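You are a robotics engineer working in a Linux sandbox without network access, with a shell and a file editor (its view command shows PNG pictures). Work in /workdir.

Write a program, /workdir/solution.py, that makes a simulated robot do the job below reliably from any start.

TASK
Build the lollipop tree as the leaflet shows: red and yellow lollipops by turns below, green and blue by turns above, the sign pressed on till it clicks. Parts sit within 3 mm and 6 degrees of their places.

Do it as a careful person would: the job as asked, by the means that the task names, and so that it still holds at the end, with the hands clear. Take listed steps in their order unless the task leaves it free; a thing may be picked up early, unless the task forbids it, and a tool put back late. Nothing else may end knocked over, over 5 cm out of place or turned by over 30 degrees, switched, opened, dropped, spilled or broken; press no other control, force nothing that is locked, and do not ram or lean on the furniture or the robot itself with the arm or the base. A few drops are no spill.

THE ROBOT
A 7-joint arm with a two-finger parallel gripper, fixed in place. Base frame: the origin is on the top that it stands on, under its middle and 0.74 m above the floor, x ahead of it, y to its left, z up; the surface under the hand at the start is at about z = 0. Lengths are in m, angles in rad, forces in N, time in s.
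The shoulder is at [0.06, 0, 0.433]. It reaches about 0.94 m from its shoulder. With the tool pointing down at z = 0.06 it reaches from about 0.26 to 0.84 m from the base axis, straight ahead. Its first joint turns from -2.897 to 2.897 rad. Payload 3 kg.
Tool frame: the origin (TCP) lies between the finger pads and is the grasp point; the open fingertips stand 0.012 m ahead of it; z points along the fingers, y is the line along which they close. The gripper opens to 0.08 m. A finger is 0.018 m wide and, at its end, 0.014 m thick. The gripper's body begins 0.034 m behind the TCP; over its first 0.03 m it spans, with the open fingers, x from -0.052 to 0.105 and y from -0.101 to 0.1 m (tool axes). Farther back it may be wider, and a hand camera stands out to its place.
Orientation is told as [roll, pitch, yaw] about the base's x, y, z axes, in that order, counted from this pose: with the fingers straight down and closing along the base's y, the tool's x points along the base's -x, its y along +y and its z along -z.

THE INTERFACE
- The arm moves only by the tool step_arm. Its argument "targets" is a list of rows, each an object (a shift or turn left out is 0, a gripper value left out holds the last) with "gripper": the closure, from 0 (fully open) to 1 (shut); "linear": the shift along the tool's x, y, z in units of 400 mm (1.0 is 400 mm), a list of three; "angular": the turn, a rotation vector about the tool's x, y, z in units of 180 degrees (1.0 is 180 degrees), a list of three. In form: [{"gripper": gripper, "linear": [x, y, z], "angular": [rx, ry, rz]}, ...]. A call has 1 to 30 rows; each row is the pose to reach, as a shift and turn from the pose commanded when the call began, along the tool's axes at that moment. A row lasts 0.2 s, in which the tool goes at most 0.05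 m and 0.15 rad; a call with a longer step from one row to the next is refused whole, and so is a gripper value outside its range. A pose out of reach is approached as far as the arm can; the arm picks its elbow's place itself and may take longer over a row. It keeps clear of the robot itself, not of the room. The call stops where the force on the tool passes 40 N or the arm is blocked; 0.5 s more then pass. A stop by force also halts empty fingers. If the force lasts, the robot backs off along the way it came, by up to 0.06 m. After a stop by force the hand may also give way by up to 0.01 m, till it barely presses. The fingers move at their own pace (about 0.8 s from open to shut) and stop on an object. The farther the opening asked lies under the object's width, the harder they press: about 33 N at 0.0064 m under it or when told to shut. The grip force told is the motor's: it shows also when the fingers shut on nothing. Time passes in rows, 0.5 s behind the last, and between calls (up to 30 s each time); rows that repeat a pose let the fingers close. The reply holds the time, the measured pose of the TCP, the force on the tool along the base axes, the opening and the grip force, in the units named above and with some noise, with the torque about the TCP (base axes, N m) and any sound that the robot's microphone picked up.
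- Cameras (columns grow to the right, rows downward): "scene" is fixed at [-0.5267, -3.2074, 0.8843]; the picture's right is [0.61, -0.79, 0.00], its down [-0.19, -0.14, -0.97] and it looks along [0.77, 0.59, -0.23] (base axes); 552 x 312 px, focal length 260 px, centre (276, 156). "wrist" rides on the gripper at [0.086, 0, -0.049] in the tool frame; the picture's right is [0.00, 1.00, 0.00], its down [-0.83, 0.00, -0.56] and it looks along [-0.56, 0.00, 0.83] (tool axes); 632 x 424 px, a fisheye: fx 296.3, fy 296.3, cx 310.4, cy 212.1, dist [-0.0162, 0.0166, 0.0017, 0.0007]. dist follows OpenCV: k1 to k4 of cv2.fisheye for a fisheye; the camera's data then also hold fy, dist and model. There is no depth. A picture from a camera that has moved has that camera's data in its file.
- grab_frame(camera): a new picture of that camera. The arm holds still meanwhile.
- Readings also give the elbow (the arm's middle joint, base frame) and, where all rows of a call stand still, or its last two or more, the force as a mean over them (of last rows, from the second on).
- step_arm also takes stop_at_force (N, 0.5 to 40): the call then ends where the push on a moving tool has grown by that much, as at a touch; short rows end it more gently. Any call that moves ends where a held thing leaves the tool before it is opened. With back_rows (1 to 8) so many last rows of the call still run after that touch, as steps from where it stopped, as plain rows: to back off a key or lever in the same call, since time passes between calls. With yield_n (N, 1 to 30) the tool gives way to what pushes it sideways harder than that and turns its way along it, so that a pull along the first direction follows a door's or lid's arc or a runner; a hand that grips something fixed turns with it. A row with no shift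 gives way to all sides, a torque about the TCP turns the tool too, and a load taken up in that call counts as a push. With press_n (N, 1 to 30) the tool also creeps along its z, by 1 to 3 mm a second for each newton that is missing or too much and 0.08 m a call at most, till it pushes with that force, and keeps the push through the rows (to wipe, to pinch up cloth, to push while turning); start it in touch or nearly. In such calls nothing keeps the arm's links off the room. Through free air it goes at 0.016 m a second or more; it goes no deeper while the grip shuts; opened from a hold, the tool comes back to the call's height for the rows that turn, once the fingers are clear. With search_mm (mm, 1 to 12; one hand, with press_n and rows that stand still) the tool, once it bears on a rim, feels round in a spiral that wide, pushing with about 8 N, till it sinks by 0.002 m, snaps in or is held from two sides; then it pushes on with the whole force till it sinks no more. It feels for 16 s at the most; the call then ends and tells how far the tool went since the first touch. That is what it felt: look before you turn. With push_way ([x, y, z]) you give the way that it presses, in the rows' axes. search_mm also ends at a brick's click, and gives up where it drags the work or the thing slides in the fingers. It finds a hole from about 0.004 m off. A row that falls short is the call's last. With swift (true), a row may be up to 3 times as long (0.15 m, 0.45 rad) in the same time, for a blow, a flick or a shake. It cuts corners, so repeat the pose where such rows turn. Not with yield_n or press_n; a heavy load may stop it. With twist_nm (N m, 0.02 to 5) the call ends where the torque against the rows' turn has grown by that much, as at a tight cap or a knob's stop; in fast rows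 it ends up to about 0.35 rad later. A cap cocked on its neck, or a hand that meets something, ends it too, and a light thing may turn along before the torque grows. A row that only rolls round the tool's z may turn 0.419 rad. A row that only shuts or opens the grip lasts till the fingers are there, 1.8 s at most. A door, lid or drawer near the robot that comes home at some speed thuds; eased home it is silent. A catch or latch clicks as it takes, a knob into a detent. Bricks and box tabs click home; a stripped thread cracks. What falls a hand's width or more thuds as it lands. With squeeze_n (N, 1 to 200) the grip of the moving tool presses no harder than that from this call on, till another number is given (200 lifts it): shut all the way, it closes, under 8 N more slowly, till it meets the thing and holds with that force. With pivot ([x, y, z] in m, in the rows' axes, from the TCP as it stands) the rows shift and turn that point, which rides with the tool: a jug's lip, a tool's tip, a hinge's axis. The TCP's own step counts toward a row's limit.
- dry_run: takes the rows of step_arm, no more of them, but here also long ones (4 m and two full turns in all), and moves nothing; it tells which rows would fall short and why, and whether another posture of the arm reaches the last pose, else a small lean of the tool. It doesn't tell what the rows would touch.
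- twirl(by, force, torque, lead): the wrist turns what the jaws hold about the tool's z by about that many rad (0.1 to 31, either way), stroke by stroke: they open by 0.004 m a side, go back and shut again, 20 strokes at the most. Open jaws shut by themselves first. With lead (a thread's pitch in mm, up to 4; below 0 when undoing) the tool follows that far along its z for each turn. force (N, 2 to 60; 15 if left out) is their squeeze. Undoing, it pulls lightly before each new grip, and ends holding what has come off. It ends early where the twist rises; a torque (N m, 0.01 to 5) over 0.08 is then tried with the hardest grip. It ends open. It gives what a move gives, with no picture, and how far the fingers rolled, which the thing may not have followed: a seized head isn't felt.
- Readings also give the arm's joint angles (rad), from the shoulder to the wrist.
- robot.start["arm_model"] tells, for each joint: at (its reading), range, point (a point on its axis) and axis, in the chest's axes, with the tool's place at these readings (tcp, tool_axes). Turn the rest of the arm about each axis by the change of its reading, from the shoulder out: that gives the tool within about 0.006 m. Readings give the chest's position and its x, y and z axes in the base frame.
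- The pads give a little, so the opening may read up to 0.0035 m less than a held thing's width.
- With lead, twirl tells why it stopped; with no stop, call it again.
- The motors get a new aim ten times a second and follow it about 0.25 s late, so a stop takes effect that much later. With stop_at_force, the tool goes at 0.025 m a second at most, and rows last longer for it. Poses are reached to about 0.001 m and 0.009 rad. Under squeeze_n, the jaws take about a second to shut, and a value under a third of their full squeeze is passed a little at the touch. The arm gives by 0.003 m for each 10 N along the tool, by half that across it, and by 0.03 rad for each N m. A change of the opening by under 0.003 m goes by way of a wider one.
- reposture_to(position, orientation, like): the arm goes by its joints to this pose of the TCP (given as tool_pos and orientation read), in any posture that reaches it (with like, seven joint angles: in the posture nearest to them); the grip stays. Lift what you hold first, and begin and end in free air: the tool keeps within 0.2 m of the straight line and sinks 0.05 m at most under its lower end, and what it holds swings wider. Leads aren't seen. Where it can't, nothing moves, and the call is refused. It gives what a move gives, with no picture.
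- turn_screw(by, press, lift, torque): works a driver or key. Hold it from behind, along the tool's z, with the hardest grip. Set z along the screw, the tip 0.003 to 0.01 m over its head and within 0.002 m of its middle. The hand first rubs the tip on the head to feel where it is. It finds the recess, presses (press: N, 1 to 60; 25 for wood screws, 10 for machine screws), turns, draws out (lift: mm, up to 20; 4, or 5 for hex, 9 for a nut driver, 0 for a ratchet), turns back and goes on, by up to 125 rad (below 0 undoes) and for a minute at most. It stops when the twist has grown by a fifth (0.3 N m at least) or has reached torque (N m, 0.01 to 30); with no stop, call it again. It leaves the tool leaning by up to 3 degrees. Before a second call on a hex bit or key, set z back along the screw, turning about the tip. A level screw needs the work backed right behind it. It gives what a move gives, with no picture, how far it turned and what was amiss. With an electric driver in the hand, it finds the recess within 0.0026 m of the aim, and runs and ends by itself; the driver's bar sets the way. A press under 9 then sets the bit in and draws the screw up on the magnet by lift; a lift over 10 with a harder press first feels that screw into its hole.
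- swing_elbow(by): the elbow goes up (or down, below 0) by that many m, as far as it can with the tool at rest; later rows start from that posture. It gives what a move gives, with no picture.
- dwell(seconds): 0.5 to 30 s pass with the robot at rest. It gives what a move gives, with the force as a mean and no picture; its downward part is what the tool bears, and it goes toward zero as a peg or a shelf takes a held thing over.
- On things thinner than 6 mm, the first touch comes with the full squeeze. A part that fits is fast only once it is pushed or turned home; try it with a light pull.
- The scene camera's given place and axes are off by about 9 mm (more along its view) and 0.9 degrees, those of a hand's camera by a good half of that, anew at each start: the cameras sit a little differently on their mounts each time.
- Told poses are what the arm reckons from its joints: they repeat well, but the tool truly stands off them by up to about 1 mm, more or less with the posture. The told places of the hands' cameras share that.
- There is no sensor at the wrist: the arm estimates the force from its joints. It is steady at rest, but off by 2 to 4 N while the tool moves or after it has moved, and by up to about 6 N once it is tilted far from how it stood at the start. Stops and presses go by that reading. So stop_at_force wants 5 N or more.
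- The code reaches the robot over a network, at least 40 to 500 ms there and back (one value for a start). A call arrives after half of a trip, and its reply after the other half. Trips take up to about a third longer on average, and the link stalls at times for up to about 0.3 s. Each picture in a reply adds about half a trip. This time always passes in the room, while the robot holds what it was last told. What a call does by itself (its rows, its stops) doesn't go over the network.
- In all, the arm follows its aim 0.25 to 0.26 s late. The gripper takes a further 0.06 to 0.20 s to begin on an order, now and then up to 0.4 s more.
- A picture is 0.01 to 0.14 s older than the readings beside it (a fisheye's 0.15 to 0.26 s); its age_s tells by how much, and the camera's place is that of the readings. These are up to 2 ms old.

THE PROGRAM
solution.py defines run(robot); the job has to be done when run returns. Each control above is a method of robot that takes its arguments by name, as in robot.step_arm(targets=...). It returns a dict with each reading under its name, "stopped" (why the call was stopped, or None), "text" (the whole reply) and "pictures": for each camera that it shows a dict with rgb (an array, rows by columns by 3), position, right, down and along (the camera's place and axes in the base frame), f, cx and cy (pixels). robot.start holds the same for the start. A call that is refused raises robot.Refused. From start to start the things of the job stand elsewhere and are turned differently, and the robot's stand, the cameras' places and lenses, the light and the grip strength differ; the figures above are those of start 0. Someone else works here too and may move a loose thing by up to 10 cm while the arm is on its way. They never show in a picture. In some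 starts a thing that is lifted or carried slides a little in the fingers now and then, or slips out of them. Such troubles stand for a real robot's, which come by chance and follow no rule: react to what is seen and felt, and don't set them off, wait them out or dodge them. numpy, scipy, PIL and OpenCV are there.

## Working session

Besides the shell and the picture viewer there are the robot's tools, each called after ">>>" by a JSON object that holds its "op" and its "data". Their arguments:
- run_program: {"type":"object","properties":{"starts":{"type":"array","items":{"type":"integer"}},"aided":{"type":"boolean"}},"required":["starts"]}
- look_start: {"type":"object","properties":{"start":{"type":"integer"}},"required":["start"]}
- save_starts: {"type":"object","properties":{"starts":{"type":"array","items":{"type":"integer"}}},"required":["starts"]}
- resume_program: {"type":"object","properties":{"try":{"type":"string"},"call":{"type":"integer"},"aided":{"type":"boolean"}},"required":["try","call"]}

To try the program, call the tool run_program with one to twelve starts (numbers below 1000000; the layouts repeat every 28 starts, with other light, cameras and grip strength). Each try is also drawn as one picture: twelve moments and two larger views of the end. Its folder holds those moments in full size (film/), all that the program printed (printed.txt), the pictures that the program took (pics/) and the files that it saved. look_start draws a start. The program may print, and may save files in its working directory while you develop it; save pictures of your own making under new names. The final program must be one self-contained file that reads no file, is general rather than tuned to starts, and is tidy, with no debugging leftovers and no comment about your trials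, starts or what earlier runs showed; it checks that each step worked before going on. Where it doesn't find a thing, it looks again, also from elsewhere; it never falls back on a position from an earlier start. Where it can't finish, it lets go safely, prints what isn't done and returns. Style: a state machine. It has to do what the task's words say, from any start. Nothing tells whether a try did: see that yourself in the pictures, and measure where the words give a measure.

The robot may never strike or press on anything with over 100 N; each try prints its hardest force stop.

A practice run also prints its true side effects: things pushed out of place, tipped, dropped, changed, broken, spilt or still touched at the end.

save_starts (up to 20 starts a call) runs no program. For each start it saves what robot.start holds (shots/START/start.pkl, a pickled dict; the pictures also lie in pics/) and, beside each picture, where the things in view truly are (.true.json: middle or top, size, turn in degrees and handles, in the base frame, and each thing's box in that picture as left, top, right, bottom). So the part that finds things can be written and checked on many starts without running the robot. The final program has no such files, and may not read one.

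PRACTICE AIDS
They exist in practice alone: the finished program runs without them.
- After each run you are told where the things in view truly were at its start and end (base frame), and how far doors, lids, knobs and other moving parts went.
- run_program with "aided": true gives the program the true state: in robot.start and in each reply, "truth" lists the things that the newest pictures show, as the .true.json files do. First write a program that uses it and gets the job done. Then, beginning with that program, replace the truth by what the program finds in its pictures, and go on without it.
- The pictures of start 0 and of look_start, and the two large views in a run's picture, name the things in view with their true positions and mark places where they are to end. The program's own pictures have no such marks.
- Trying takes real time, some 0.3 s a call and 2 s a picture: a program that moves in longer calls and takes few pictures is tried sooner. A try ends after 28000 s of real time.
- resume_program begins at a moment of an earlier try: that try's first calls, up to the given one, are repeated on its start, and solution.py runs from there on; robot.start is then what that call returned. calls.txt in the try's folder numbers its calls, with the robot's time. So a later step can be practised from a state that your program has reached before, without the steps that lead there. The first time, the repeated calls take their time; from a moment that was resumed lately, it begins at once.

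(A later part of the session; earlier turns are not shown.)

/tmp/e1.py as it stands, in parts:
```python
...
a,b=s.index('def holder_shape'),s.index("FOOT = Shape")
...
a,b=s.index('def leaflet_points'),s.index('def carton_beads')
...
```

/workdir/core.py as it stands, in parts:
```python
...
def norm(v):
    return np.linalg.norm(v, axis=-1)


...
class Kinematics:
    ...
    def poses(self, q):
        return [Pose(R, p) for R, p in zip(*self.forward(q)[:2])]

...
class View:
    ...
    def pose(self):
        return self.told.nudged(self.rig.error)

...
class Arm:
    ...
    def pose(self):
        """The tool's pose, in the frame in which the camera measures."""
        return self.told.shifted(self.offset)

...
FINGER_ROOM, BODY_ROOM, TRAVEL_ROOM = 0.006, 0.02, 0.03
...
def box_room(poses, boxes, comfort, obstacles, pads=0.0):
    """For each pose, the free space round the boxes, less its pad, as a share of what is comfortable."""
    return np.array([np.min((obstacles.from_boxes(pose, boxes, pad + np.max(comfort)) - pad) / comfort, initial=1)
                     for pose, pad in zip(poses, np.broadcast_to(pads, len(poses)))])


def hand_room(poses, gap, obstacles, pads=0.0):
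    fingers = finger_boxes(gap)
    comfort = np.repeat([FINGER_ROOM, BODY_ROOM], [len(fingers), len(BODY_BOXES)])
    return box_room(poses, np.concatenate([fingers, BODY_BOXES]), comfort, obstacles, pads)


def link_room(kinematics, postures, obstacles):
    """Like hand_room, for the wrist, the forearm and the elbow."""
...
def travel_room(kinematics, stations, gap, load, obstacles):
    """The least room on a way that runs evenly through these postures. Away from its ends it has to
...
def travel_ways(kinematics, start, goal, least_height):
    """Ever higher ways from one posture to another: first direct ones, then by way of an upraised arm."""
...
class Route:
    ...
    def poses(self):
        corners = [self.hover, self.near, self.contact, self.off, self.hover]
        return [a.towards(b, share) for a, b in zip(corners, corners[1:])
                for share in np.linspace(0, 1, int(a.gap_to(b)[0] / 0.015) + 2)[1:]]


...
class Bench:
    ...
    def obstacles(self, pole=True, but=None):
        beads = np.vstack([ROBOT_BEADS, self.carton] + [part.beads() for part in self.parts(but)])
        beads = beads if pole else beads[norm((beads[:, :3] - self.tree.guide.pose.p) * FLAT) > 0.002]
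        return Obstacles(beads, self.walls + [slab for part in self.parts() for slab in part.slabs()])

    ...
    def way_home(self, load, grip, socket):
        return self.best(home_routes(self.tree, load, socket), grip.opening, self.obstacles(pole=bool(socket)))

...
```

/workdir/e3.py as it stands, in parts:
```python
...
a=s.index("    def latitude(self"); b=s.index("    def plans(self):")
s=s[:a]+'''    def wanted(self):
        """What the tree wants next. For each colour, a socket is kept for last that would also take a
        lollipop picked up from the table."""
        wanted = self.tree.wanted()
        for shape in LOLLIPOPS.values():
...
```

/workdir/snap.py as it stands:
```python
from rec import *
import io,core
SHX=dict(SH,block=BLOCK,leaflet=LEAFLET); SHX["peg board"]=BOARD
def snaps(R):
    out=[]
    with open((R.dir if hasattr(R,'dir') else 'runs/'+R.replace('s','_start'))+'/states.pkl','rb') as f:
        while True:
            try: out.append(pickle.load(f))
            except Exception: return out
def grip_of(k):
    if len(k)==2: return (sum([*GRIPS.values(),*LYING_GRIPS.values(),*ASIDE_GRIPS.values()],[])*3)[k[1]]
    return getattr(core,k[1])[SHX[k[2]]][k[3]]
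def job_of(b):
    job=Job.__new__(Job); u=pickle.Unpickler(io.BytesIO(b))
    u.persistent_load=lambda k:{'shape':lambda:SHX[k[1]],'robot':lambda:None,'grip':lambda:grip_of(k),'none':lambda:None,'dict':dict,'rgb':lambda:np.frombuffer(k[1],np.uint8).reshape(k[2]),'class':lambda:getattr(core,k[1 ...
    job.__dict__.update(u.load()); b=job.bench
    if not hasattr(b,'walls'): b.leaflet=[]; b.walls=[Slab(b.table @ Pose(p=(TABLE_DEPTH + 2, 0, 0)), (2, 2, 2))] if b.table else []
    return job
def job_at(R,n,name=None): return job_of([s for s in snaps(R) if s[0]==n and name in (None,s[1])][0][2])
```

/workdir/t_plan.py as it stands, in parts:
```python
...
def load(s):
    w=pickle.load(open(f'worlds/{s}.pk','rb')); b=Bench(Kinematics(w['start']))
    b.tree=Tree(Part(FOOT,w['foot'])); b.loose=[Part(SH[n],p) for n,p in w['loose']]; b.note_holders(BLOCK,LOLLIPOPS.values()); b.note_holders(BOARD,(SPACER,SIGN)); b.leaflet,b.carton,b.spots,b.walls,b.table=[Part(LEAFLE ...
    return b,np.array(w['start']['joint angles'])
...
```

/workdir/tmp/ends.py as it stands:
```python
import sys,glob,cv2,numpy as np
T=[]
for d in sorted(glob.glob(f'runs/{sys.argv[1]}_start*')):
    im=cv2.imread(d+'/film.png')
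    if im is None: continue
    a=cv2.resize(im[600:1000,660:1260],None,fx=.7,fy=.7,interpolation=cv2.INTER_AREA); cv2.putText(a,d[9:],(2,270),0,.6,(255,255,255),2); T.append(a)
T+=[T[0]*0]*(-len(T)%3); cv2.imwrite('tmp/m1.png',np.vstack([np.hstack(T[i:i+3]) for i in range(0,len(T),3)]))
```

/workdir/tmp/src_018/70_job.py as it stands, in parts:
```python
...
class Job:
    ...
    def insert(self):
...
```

```bash
cd /workdir; cat > tmp/v11.py <<'EOF'
import sys,re; sys.path.insert(0,'/workdir')
from snap import *
import core
def parts_room(K,P,gap,load,O):
    postures=np.vstack([np.linspace(a,b,int(np.abs(b-a).max()/0.04)+2) for a,b in zip(P,P[1:])]); poses=K.poses(postures)
    gone=np.append(0,np.cumsum([norm(b.p-a.p) for a,b in zip(poses,poses[1:])])); pads=np.clip(0.2*(np.minimum(gone,gone[-1]-gone)-0.03),0,TRAVEL_ROOM)
    h=hand_room(poses,gap,O,pads); l=box_room([p@load.pose for p in poses],load.shape.box,BODY_ROOM,O,pads); k=link_room(K,postures,O)-pads/BODY_ROOM
    return ' '.join(f'{n} {r.min():.1f}@{r.argmin()}/{len(r)} {poses[r.argmin()].p.round(2)}' for n,r in (('hand',h),('load',l),('link',k)))
for r,n in (('034s222',944),('034s222',987),('032s145',378)):
    j=job_at(r,n,'carry'); b=j.bench; a=j.arm; route=b.way_home(a.load,j.grip,j.socket); K=b.kinematics; O=b.obstacles()
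    print(r,n,'from',a.posture,a.pose.p,'to',route.posture,route.hover.p,route.hover.axis,round(route.cost,1))
    for P in travel_ways(K,a.posture,route.posture,0.15):
        print('  ',len(P),round(K.poses(P[1])[0].p[2],2),round(travel_room(K,P,a.gap,a.load,O),1),parts_room(K,P,a.gap,a.load,O))
EOF
python3 tmp/v11.py | cut -c1-200; grep "   loose\|^\[.*take_stock\|SETBACK\|route .* aside\|laid" runs/034_start222/log.txt | cut -c1-260 | sed -n '/green lollipop/,$p' | head -60
```

```text
034s222 944 from [-0.01  0.99 -0.02  1.24 -0.04  1.52  0.01] [ 0.67 -0.03  0.14] to [ 2.13  1.18 -1.13  2.49 -0.05  0.62  1.59] [0.46 0.18 0.19] [ 0.53 -0.76 -0.37] 1.2
   4 0.14 -6.4 hand -7.0@28/59 [0.51 0.12 0.03] load -3.3@28/59 [0.51 0.12 0.03] link -3.0@27/59 [0.51 0.11 0.03]
   4 0.21 -7.9 hand -8.5@18/63 [0.58 0.09 0.09] load -2.8@13/63 [0.62 0.06 0.13] link -2.7@30/63 [0.52 0.12 0.06]
   4 0.27 -8.0 hand -8.5@48/70 [0.49 0.14 0.16] load -2.6@54/70 [0.48 0.15 0.2 ] link -1.3@27/70 [0.55 0.11 0.12]
   4 0.33 -7.2 hand -7.7@33/81 [0.56 0.11 0.16] load -2.7@58/81 [0.49 0.15 0.25] link -0.5@34/81 [0.56 0.11 0.16]
   4 0.39 -7.0 hand -7.5@36/90 [0.58 0.11 0.21] load -2.7@39/90 [0.57 0.12 0.21] link 1.3@40/90 [0.57 0.12 0.21]
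   4 0.45 -1.2 hand -0.9@45/99 [0.59 0.13 0.27] load -1.7@51/99 [0.57 0.14 0.28] link 2.3@10/99 [ 0.69 -0.03  0.33]
   4 0.14 -6.4 hand -7.0@28/59 [0.51 0.12 0.03] load -3.3@28/59 [0.51 0.12 0.03] link -3.0@27/59 [0.51 0.11 0.03]
   4 0.21 -7.9 hand -8.5@18/63 [0.58 0.09 0.09] load -2.8@13/63 [0.62 0.06 0.13] link -2.7@30/63 [0.52 0.12 0.06]
   4 0.27 -8.0 hand -8.5@48/70 [0.49 0.14 0.16] load -2.6@54/70 [0.48 0.15 0.2 ] link -1.3@27/70 [0.55 0.11 0.12]
   4 0.33 -7.2 hand -7.7@33/81 [0.56 0.11 0.16] load -2.7@58/81 [0.49 0.15 0.25] link -0.5@34/81 [0.56 0.11 0.16]
   4 0.39 -7.0 hand -7.5@36/90 [0.58 0.11 0.21] load -2.7@39/90 [0.57 0.12 0.21] link 1.3@40/90 [0.57 0.12 0.21]
   4 0.45 -1.2 hand -0.9@45/99 [0.59 0.13 0.27] load -1.7@51/99 [0.57 0.14 0.28] link 2.3@10/99 [ 0.69 -0.03  0.33]
   5 0.14 -0.1 hand -0.7@57/84 [0.49 0.22 0.15] load -0.4@67/84 [0.44 0.18 0.11] link 1.5@72/84 [0.44 0.17 0.12]
   5 0.21 -0.3 hand -0.8@57/85 [0.49 0.21 0.16] load -0.2@66/85 [0.45 0.18 0.12] link 1.7@72/85 [0.45 0.17 0.14]
   5 0.27 -3.3 hand -3.8@59/90 [0.49 0.19 0.17] load -1.6@74/90 [0.46 0.16 0.19] link 1.1@65/90 [0.46 0.17 0.16]
   5 0.33 -7.1 hand -7.6@64/100 [0.49 0.17 0.19] load -2.6@73/100 [0.47 0.15 0.2 ] link 1.2@68/100 [0.48 0.16 0.19]
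   5 0.39 -6.2 hand -6.7@77/111 [0.49 0.14 0.23] load -3.0@76/111 [0.49 0.14 0.22] link 1.6@73/111 [0.49 0.14 0.21]
   5 0.45 -3.7 hand -4.2@80/126 [0.52 0.13 0.24] load -2.5@81/126 [0.52 0.13 0.24] link 2.3@10/126 [ 0.69 -0.03  0.33]
   5 0.14 -0.1 hand -0.7@57/84 [0.49 0.22 0.15] load -0.4@67/84 [0.44 0.18 0.11] link 1.5@72/84 [0.44 0.17 0.12]
   5 0.21 -0.3 hand -0.8@57/85 [0.49 0.21 0.16] load -0.2@66/85 [0.45 0.18 0.12] link 1.7@72/85 [0.45 0.17 0.14]
   5 0.27 -3.3 hand -3.8@59/90 [0.49 0.19 0.17] load -1.6@74/90 [0.46 0.16 0.19] link 1.1@65/90 [0.46 0.17 0.16]
   5 0.33 -7.1 hand -7.6@64/100 [0.49 0.17 0.19] load -2.6@73/100 [0.47 0.15 0.2 ] link 1.2@68/100 [0.48 0.16 0.19]
   5 0.39 -6.2 hand -6.7@77/111 [0.49 0.14 0.23] load -3.0@76/111 [0.49 0.14 0.22] link 1.6@73/111 [0.49 0.14 0.21]
   5 0.45 -3.7 hand -4.2@80/126 [0.52 0.13 0.24] load -2.5@81/126 [0.52 0.13 0.24] link 2.3@10/126 [ 0.69 -0.03  0.33]
034s222 987 from [-0.07  0.53  0.02  2.   -0.02  0.61 -1.41] [ 0.66 -0.03  0.19] to [ 2.12  1.15 -1.13  2.5  -0.13  0.61  1.53] [0.46 0.18 0.19] [ 0.54 -0.76 -0.36] 82.6
   4 0.19 -7.2 hand -7.8@34/79 [0.49 0.09 0.05] load -2.9@28/79 [0.52 0.09 0.06] link -4.7@23/79 [0.54 0.08 0.07]
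   4 0.21 -7.5 hand -8.1@35/80 [0.49 0.09 0.06] load -3.0@29/80 [0.52 0.09 0.07] link -5.3@24/80 [0.54 0.08 0.08]
   4 0.27 -7.4 hand -8.1@39/84 [0.49 0.09 0.1 ] load -2.7@33/84 [0.51 0.09 0.11] link -3.7@30/84 [0.53 0.08 0.11]
   4 0.33 -7.7 hand -8.4@64/90 [0.48 0.12 0.22] load -2.7@38/90 [0.52 0.08 0.14] link -2.6@47/90 [0.49 0.09 0.15]
   4 0.39 -6.8 hand -7.4@40/95 [0.53 0.08 0.18] load -2.5@63/95 [0.49 0.11 0.26] link -0.9@42/95 [0.52 0.08 0.18]
   4 0.45 -6.2 hand -6.8@54/100 [0.52 0.08 0.24] load -2.9@53/100 [0.52 0.08 0.24] link 0.8@47/100 [0.54 0.07 0.22]
   4 0.19 -7.2 hand -7.8@34/79 [0.49 0.09 0.05] load -2.9@28/79 [0.52 0.09 0.06] link -4.7@23/79 [0.54 0.08 0.07]
   4 0.21 -7.5 hand -8.1@35/80 [0.49 0.09 0.06] load -3.0@29/80 [0.52 0.09 0.07] link -5.3@24/80 [0.54 0.08 0.08]
   4 0.27 -7.4 hand -8.1@39/84 [0.49 0.09 0.1 ] load -2.7@33/84 [0.51 0.09 0.11] link -3.7@30/84 [0.53 0.08 0.11]
   4 0.33 -7.7 hand -8.4@64/90 [0.48 0.12 0.22] load -2.7@38/90 [0.52 0.08 0.14] link -2.6@47/90 [0.49 0.09 0.15]
   4 0.39 -6.8 hand -7.4@40/95 [0.53 0.08 0.18] load -2.5@63/95 [0.49 0.11 0.26] link -0.9@42/95 [0.52 0.08 0.18]
   4 0.45 -6.2 hand -6.8@54/100 [0.52 0.08 0.24] load -2.9@53/100 [0.52 0.08 0.24] link 0.8@47/100 [0.54 0.07 0.22]
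   5 0.19 -0.5 hand -1.2@69/93 [0.47 0.21 0.14] load -0.0@76/93 [0.45 0.18 0.12] link 1.6@81/93 [0.44 0.17 0.13]
   5 0.21 -0.6 hand -1.2@70/95 [0.47 0.2  0.14] load 0.1@66/95 [0.5  0.21 0.17] link 1.8@82/95 [0.45 0.17 0.14]
   5 0.27 -4.6 hand -5.3@76/105 [0.47 0.18 0.16] load -1.6@87/105 [0.46 0.16 0.19] link 1.2@79/105 [0.46 0.17 0.16]
   5 0.33 -8.0 hand -8.7@81/115 [0.48 0.16 0.19] load -2.7@87/115 [0.47 0.15 0.2 ] link 1.3@83/115 [0.48 0.16 0.19]
   5 0.39 -6.4 hand -7.0@89/124 [0.49 0.14 0.23] load -3.1@87/124 [0.49 0.14 0.22] link 1.8@86/124 [0.49 0.14 0.22]
   5 0.45 -2.6 hand -3.3@87/133 [0.52 0.13 0.24] load -2.8@81/133 [0.54 0.14 0.25] link 2.3@10/133 [ 0.68 -0.03  0.37]
   5 0.19 -0.5 hand -1.2@69/93 [0.47 0.21 0.14] load -0.0@76/93 [0.45 0.18 0.12] link 1.6@81/93 [0.44 0.17 0.13]
   5 0.21 -0.6 hand -1.2@70/95 [0.47 0.2  0.14] load 0.1@66/95 [0.5  0.21 0.17] link 1.8@82/95 [0.45 0.17 0.14]
   5 0.27 -4.6 hand -5.3@76/105 [0.47 0.18 0.16] load -1.6@87/105 [0.46 0.16 0.19] link 1.2@79/105 [0.46 0.17 0.16]
   5 0.33 -8.0 hand -8.7@81/115 [0.48 0.16 0.19] load -2.7@87/115 [0.47 0.15 0.2 ] link 1.3@83/115 [0.48 0.16 0.19]
   5 0.39 -6.4 hand -7.0@89/124 [0.49 0.14 0.23] load -3.1@87/124 [0.49 0.14 0.22] link 1.8@86/124 [0.49 0.14 0.22]
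   5 0.45 -2.6 hand -3.3@87/133 [0.52 0.13 0.24] load -2.8@81/133 [0.54 0.14 0.25] link 2.3@10/133 [ 0.68 -0.03  0.37]
032s145 378 from [-0.5   0.65  0.03  1.77 -0.02  0.71 -2.83] [ 0.65 -0.3   0.19] to [ 0.54  0.43 -0.24  2.77 -2.13  1.4  -3.4 ] [ 0.46 -0.06  0.19] [ 0.76 -0.64 -0.11] 1.4
   4 0.19 -6.0 hand -6.1@27/58 [ 0.49 -0.17  0.14] load -1.7@43/58 [ 0.46 -0.13  0.17] link -4.1@23/58 [ 0.5  -0.18  0.14]
   4 0.21 -4.3 hand -4.4@22/61 [ 0.52 -0.19  0.16] load -1.5@43/61 [ 0.46 -0.14  0.19] link -3.9@23/61 [ 0.51 -0.18  0.16]
   4 0.27 -3.1 hand -3.2@22/70 [ 0.54 -0.21  0.23] load -0.1@44/70 [ 0.47 -0.16  0.26] link -1.0@29/70 [ 0.51 -0.2   0.23]
   4 0.33 -1.6 hand -1.8@39/81 [ 0.5  -0.2   0.31] load -0.5@54/81 [ 0.48 -0.14  0.33] link -1.2@65/81 [ 0.47 -0.06  0.33]
   4 0.39 -1.6 hand 1.0@0/101 [ 0.65 -0.3   0.19] load 0.9@100/101 [ 0.46 -0.06  0.19] link -1.8@67/101 [ 0.46 -0.06  0.37]
   4 0.45 -1.8 hand 1.0@0/100 [ 0.65 -0.3   0.19] load 0.9@99/100 [ 0.46 -0.06  0.19] link -1.9@72/100 [ 0.47 -0.06  0.46]
   4 0.19 -6.0 hand -6.1@27/58 [ 0.49 -0.17  0.14] load -1.7@43/58 [ 0.46 -0.13  0.17] link -4.1@23/58 [ 0.5  -0.18  0.14]
   4 0.21 -4.3 hand -4.4@22/61 [ 0.52 -0.19  0.16] load -1.5@43/61 [ 0.46 -0.14  0.19] link -3.9@23/61 [ 0.51 -0.18  0.16]
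   4 0.27 -3.1 hand -3.2@22/70 [ 0.54 -0.21  0.23] load -0.1@44/70 [ 0.47 -0.16  0.26] link -1.0@29/70 [ 0.51 -0.2   0.23]
   4 0.33 -1.6 hand -1.8@39/81 [ 0.5  -0.2   0.31] load -0.5@54/81 [ 0.48 -0.14  0.33] link -1.2@65/81 [ 0.47 -0.06  0.33]
   4 0.39 -1.6 hand 1.0@0/101 [ 0.65 -0.3   0.19] load 0.9@100/101 [ 0.46 -0.06  0.19] link -1.8@67/101 [ 0.46 -0.06  0.37]
   4 0.45 -1.8 hand 1.0@0/100 [ 0.65 -0.3   0.19] load 0.9@99/100 [ 0.46 -0.06  0.19] link -1.9@72/100 [ 0.47 -0.06  0.46]
   5 0.19 -1.4 hand 0.3@54/79 [ 0.5  -0.14  0.28] load -1.5@54/79 [ 0.5  -0.14  0.28] link 2.3@10/79 [ 0.67 -0.26  0.37]
   5 0.21 -1.4 hand 0.3@53/80 [ 0.5  -0.14  0.29] load -1.5@54/80 [ 0.5  -0.14  0.29] link 2.1@75/80 [ 0.46 -0.06  0.21]
   5 0.27 -0.8 hand 0.4@58/87 [ 0.49 -0.15  0.32] load -1.0@61/87 [ 0.49 -0.14  0.32] link 0.4@77/87 [ 0.46 -0.06  0.27]
   5 0.33 -1.1 hand 1.0@0/96 [ 0.65 -0.3   0.19] load 0.6@75/96 [ 0.48 -0.1   0.35] link -1.2@80/96 [ 0.47 -0.06  0.33]
   5 0.39 -1.6 hand 1.0@0/115 [ 0.65 -0.3   0.19] load 0.9@114/115 [ 0.46 -0.06  0.19] link -1.8@81/115 [ 0.46 -0.06  0.37]
   5 0.45 -1.8 hand 1.0@0/113 [ 0.65 -0.3   0.19] load 0.9@112/113 [ 0.46 -0.06  0.19] link -1.9@85/113 [ 0.47 -0.06  0.46]
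   5 0.19 -1.4 hand 0.3@54/79 [ 0.5  -0.14  0.28] load -1.5@54/79 [ 0.5  -0.14  0.28] link 2.3@10/79 [ 0.67 -0.26  0.37]
   5 0.21 -1.4 hand 0.3@53/80 [ 0.5  -0.14  0.29] load -1.5@54/80 [ 0.5  -0.14  0.29] link 2.1@75/80 [ 0.46 -0.06  0.21]
   5 0.27 -0.8 hand 0.4@58/87 [ 0.49 -0.15  0.32] load -1.0@61/87 [ 0.49 -0.14  0.32] link 0.4@77/87 [ 0.46 -0.06  0.27]
   5 0.33 -1.1 hand 1.0@0/96 [ 0.65 -0.3   0.19] load 0.6@75/96 [ 0.48 -0.1   0.35] link -1.2@80/96 [ 0.47 -0.06  0.33]
   5 0.39 -1.6 hand 1.0@0/115 [ 0.65 -0.3   0.19] load 0.9@114/115 [ 0.46 -0.06  0.19] link -1.8@81/115 [ 0.46 -0.06  0.37]
   5 0.45 -1.8 hand 1.0@0/113 [ 0.65 -0.3   0.19] load 0.9@112/113 [ 0.46 -0.06  0.19] link -1.9@85/113 [ 0.47 -0.06  0.46]
[618] t=1167 take_stock green lollipop
   loose [('blue l', [788.4, 185.8, 89.0]), ('green ', [813.2, 121.0, 89.0]), ('green !', [465.6, 154.9, 16.0])] foot [519.2, 82.0, -0.0] err [1.3, -4.0, -10.0, 3.8, -2.8, 6.6] stack [0, 121, 31, -57, 121] filled 9 leaflet 1 spots 54 22.4s
   route red lollipop [476.1, 154.5, 126.1] aside ( 5.76 (-0.7 0.0) 0.0 0.0) 0.19 [ 0.78  0.44 -0.09  2.23 -0.82  1.28 -0.24] 5.2s
   SETBACK The red lollipop was not lifted. | 
   laid [680.0, -36.0, 16.0][ 0.99 -0.    0.16] 1.67 18.9s
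[674] t=1286 take_stock red lollipop
   loose [('blue l', [788.4, 186.0, 89.0]), ('green ', [813.0, 121.2, 89.0]), ('red lo!', [667.3, -49.5, 16.0])] foot [515.6, 88.3, -0.0] err [1.3, -4.0, -10.0, 3.8, -2.8, 6.6] stack [0, 115, 31, -62, 121] filled 8 leaflet 1 spots 54 29.0s
[795] t=1523 take_stock blue lollipop
   loose [] foot [515.5, 87.6, -0.0] err [1.3, -4.0, -10.0, 3.8, -2.8, 6.6] stack [0, 121, 31, -58, 121] filled 11 leaflet 1 spots 58 19.9s
[804] t=1556 take_stock blue lollipop
   loose [] foot [515.6, 87.7, -0.0] err [1.3, -4.0, -10.0, 3.8, -2.8, 6.6] stack [0, 121, 31, -58, 121] filled 11 leaflet 1 spots 57 25.4s
[814] t=1597 take_stock blue lollipop
   loose [] foot [515.6, 87.7, -0.0] err [1.3, -4.0, -10.0, 3.8, -2.8, 6.6] stack [0, 121, 31, -58, 121] filled 11 leaflet 1 spots 59 31.6s
[832] t=1658 take_stock blue lollipop
   loose [] foot [515.6, 87.7, -0.0] err [1.3, -4.0, -10.0, 3.8, -2.8, 6.6] stack [0, 121, 31, -58, 121] filled 11 leaflet 1 spots 56 38.3s
   SETBACK What is needed next is not to be seen or not to be reached. | 
[859] t=1726 take_stock blue lollipop
   loose [('green !', [465.5, 158.8, 16.0])] foot [515.5, 87.7, -0.0] err [1.3, -4.0, -10.0, 3.8, -2.8, 6.6] stack [0, 122, 31, -58, 121] filled 11 leaflet 1 spots 60 20.5s
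   route red lollipop [471.1, 159.4, 126.1] aside ( 6.11 (-0.7 0.0) 0.0 0.0) 0.64 [ 0.82  0.38 -0.09  2.35 -1.05  1.18 -0.37] 5.5s
   laid [680.0, -36.0, 16.0][ 0.93 -0.33  0.16] 1.68 27.5s
[914] t=1844 take_stock red lollipop
   loose [('red lo!', [672.1, -28.0, 16.0])] foot [515.7, 87.7, -0.0] err [1.3, -4.0, -10.0, 3.8, -2.8, 6.6] stack [0, 122, 31, -58, 121] filled 10 leaflet 1 spots 56 26.3s
   route red lollipop [672.5, -28.3, 13.7] aside ( 1.57 (-1.55 0.0) 0.0 0.0) 0.06 [-0.08  0.72  0.03  1.7   0.11  1.18 -2.93] 2.0s
   SETBACK The way to the tree was cut short. | 
   SETBACK The way to the tree was cut short. | 
   SETBACK The way to the tree was cut short. | 
[981] t=2002 take_stock red lollipop
   loose [('green !', [465.7, 157.9, 16.0])] foot [515.6, 87.9, -0.0] err [1.3, -4.0, -10.0, 3.8, -2.8, 6.6] stack [0, 123, 31, -58, 121] filled 10 leaflet 1 spots 56 23.9s
   SETBACK The way to the tree was cut short. | 
   SETBACK The way to the tree was cut short. | 
   SETBACK The way to the tree was cut short. | 
[1017] t=2085 take_stock red lollipop
   loose [('green !', [465.9, 157.1, 16.0])] foot [515.6, 87.9, -0.0] err [1.3, -4.0, -10.0, 3.8, -2.8, 6.6] stack [0, 122, 31, -58, 121] filled 10 leaflet 1 spots 63 24.0s
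   route red lollipop [469.7, 162.2, 123.8] aside ( 0.52 (-0.7 0.0) 0.0 0.0) 1.24 [ 0.75  0.24 -0.06  2.58 -1.6   0.97 -0.59] 6.9s
   SETBACK The way to the part was barred. | 
[1068] t=2186 take_stock red lollipop
   loose [] foot [515.8, 88.0, -0.0] err [1.3, -4.0, -10.0, 3.8, -2.8, 6.6] stack [0, 121, 31, -58, 121] filled 11 leaflet 1 spots 59 17.7s
[1077] t=2217 take_stock red lollipop
   loose [] foot [515.8, 87.9, -0.0] err [1.3, -4.0, -10.0, 3.8, -2.8, 6.6] stack [0, 121, 31, -58, 121] filled 11 leaflet 1 spots 58 21.3s
[1087] t=2254 take_stock red lollipop
   loose [] foot [515.8, 87.8, -0.0] err [1.3, -4.0, -10.0, 3.8, -2.8, 6.6] stack [0, 121, 31, -58, 121] filled 11 leaflet 1 spots 59 24.4s
[1105] t=2310 take_stock red lollipop
   loose [] foot [515.8, 87.9, -0.0] err [1.3, -4.0, -10.0, 3.8, -2.8, 6.6] stack [0, 121, 31, -58, 121] filled 11 leaflet 1 spots 56 38.0s
   SETBACK What is needed next is not to be seen or not to be reached. | 
```

```bash
cd /workdir; ls; wc -l src/* core.py; python3 tmp/ends.py 034
```

```text
allplan.sh
build.sh
core.py
core_026.py
core_028.py
core_029.py
core_030.py
core_031.py
core_032.py
core_033.py
core_034.py
data
dev.py
e1.py
e2.py
e3.py
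e4.py
e5.py
ed.py
exp_drop.py
exp_head.py
exp_sv.py
geomfit.py
harness.py
lay.py
lib0.py
lib1.py
mk.sh
mkheld.py
mkworld.py
pics
rec.py
runs
shots
show.py
snap.py
solution.py
src
src_bak_026
src_bak_028
src_bak_029
src_bak_030
src_bak_031
src_bak_032
src_bak_033
src_bak_034
src_bak_ctx
start0
t_a.py
t_b.py
t_cal.py
t_d2.py
t_d3.py
t_d4.py
t_d5.py
t_d6.py
t_d7.py
t_d8.py
t_d9.py
t_diag.py
t_dims.py
t_down.py
t_down2.py
t_drops.py
t_find.py
t_g.py
t_g2.py
t_g3.py
t_g4.py
t_gauge.py
t_gauge2.py
t_gold.py
t_held.py
t_held2.py
t_hold.py
t_leaf.py
t_leaf0.py
t_lol.py
t_ly.py
t_ly2.py
t_ly3.py
t_ly4.py
t_odd.py
t_one.py
t_ord.py
t_ord2.py
t_plan.py
t_prof.py
t_reg.py
t_rep.py
t_s4.py
t_seek.py
t_sg.py
t_sim.py
t_slips.py
t_sp.py
t_stock.py
t_t.py
t_tab.py
t_tight.py
t_tight2.py
t_tight3.py
t_unused.py
t_v.py
t_wood.py
t_x.py
t_x2.py
t_y.py
tmp
tools_montage.py
worlds
    15 src/00_head.py
    88 src/10_geometry.py
    77 src/20_kinematics.py
   224 src/25_shapes.py
   110 src/26_kit.py
    35 src/27_hand.py
   105 src/30_camera.py
   206 src/35_fit.py
   203 src/40_find.py
   147 src/45_tree.py
   102 src/50_arm.py
   200 src/55_plan.py
   176 src/57_grips.py
   272 src/60_bench.py
   391 src/70_job.py
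  2379 core.py
  4730 total
```

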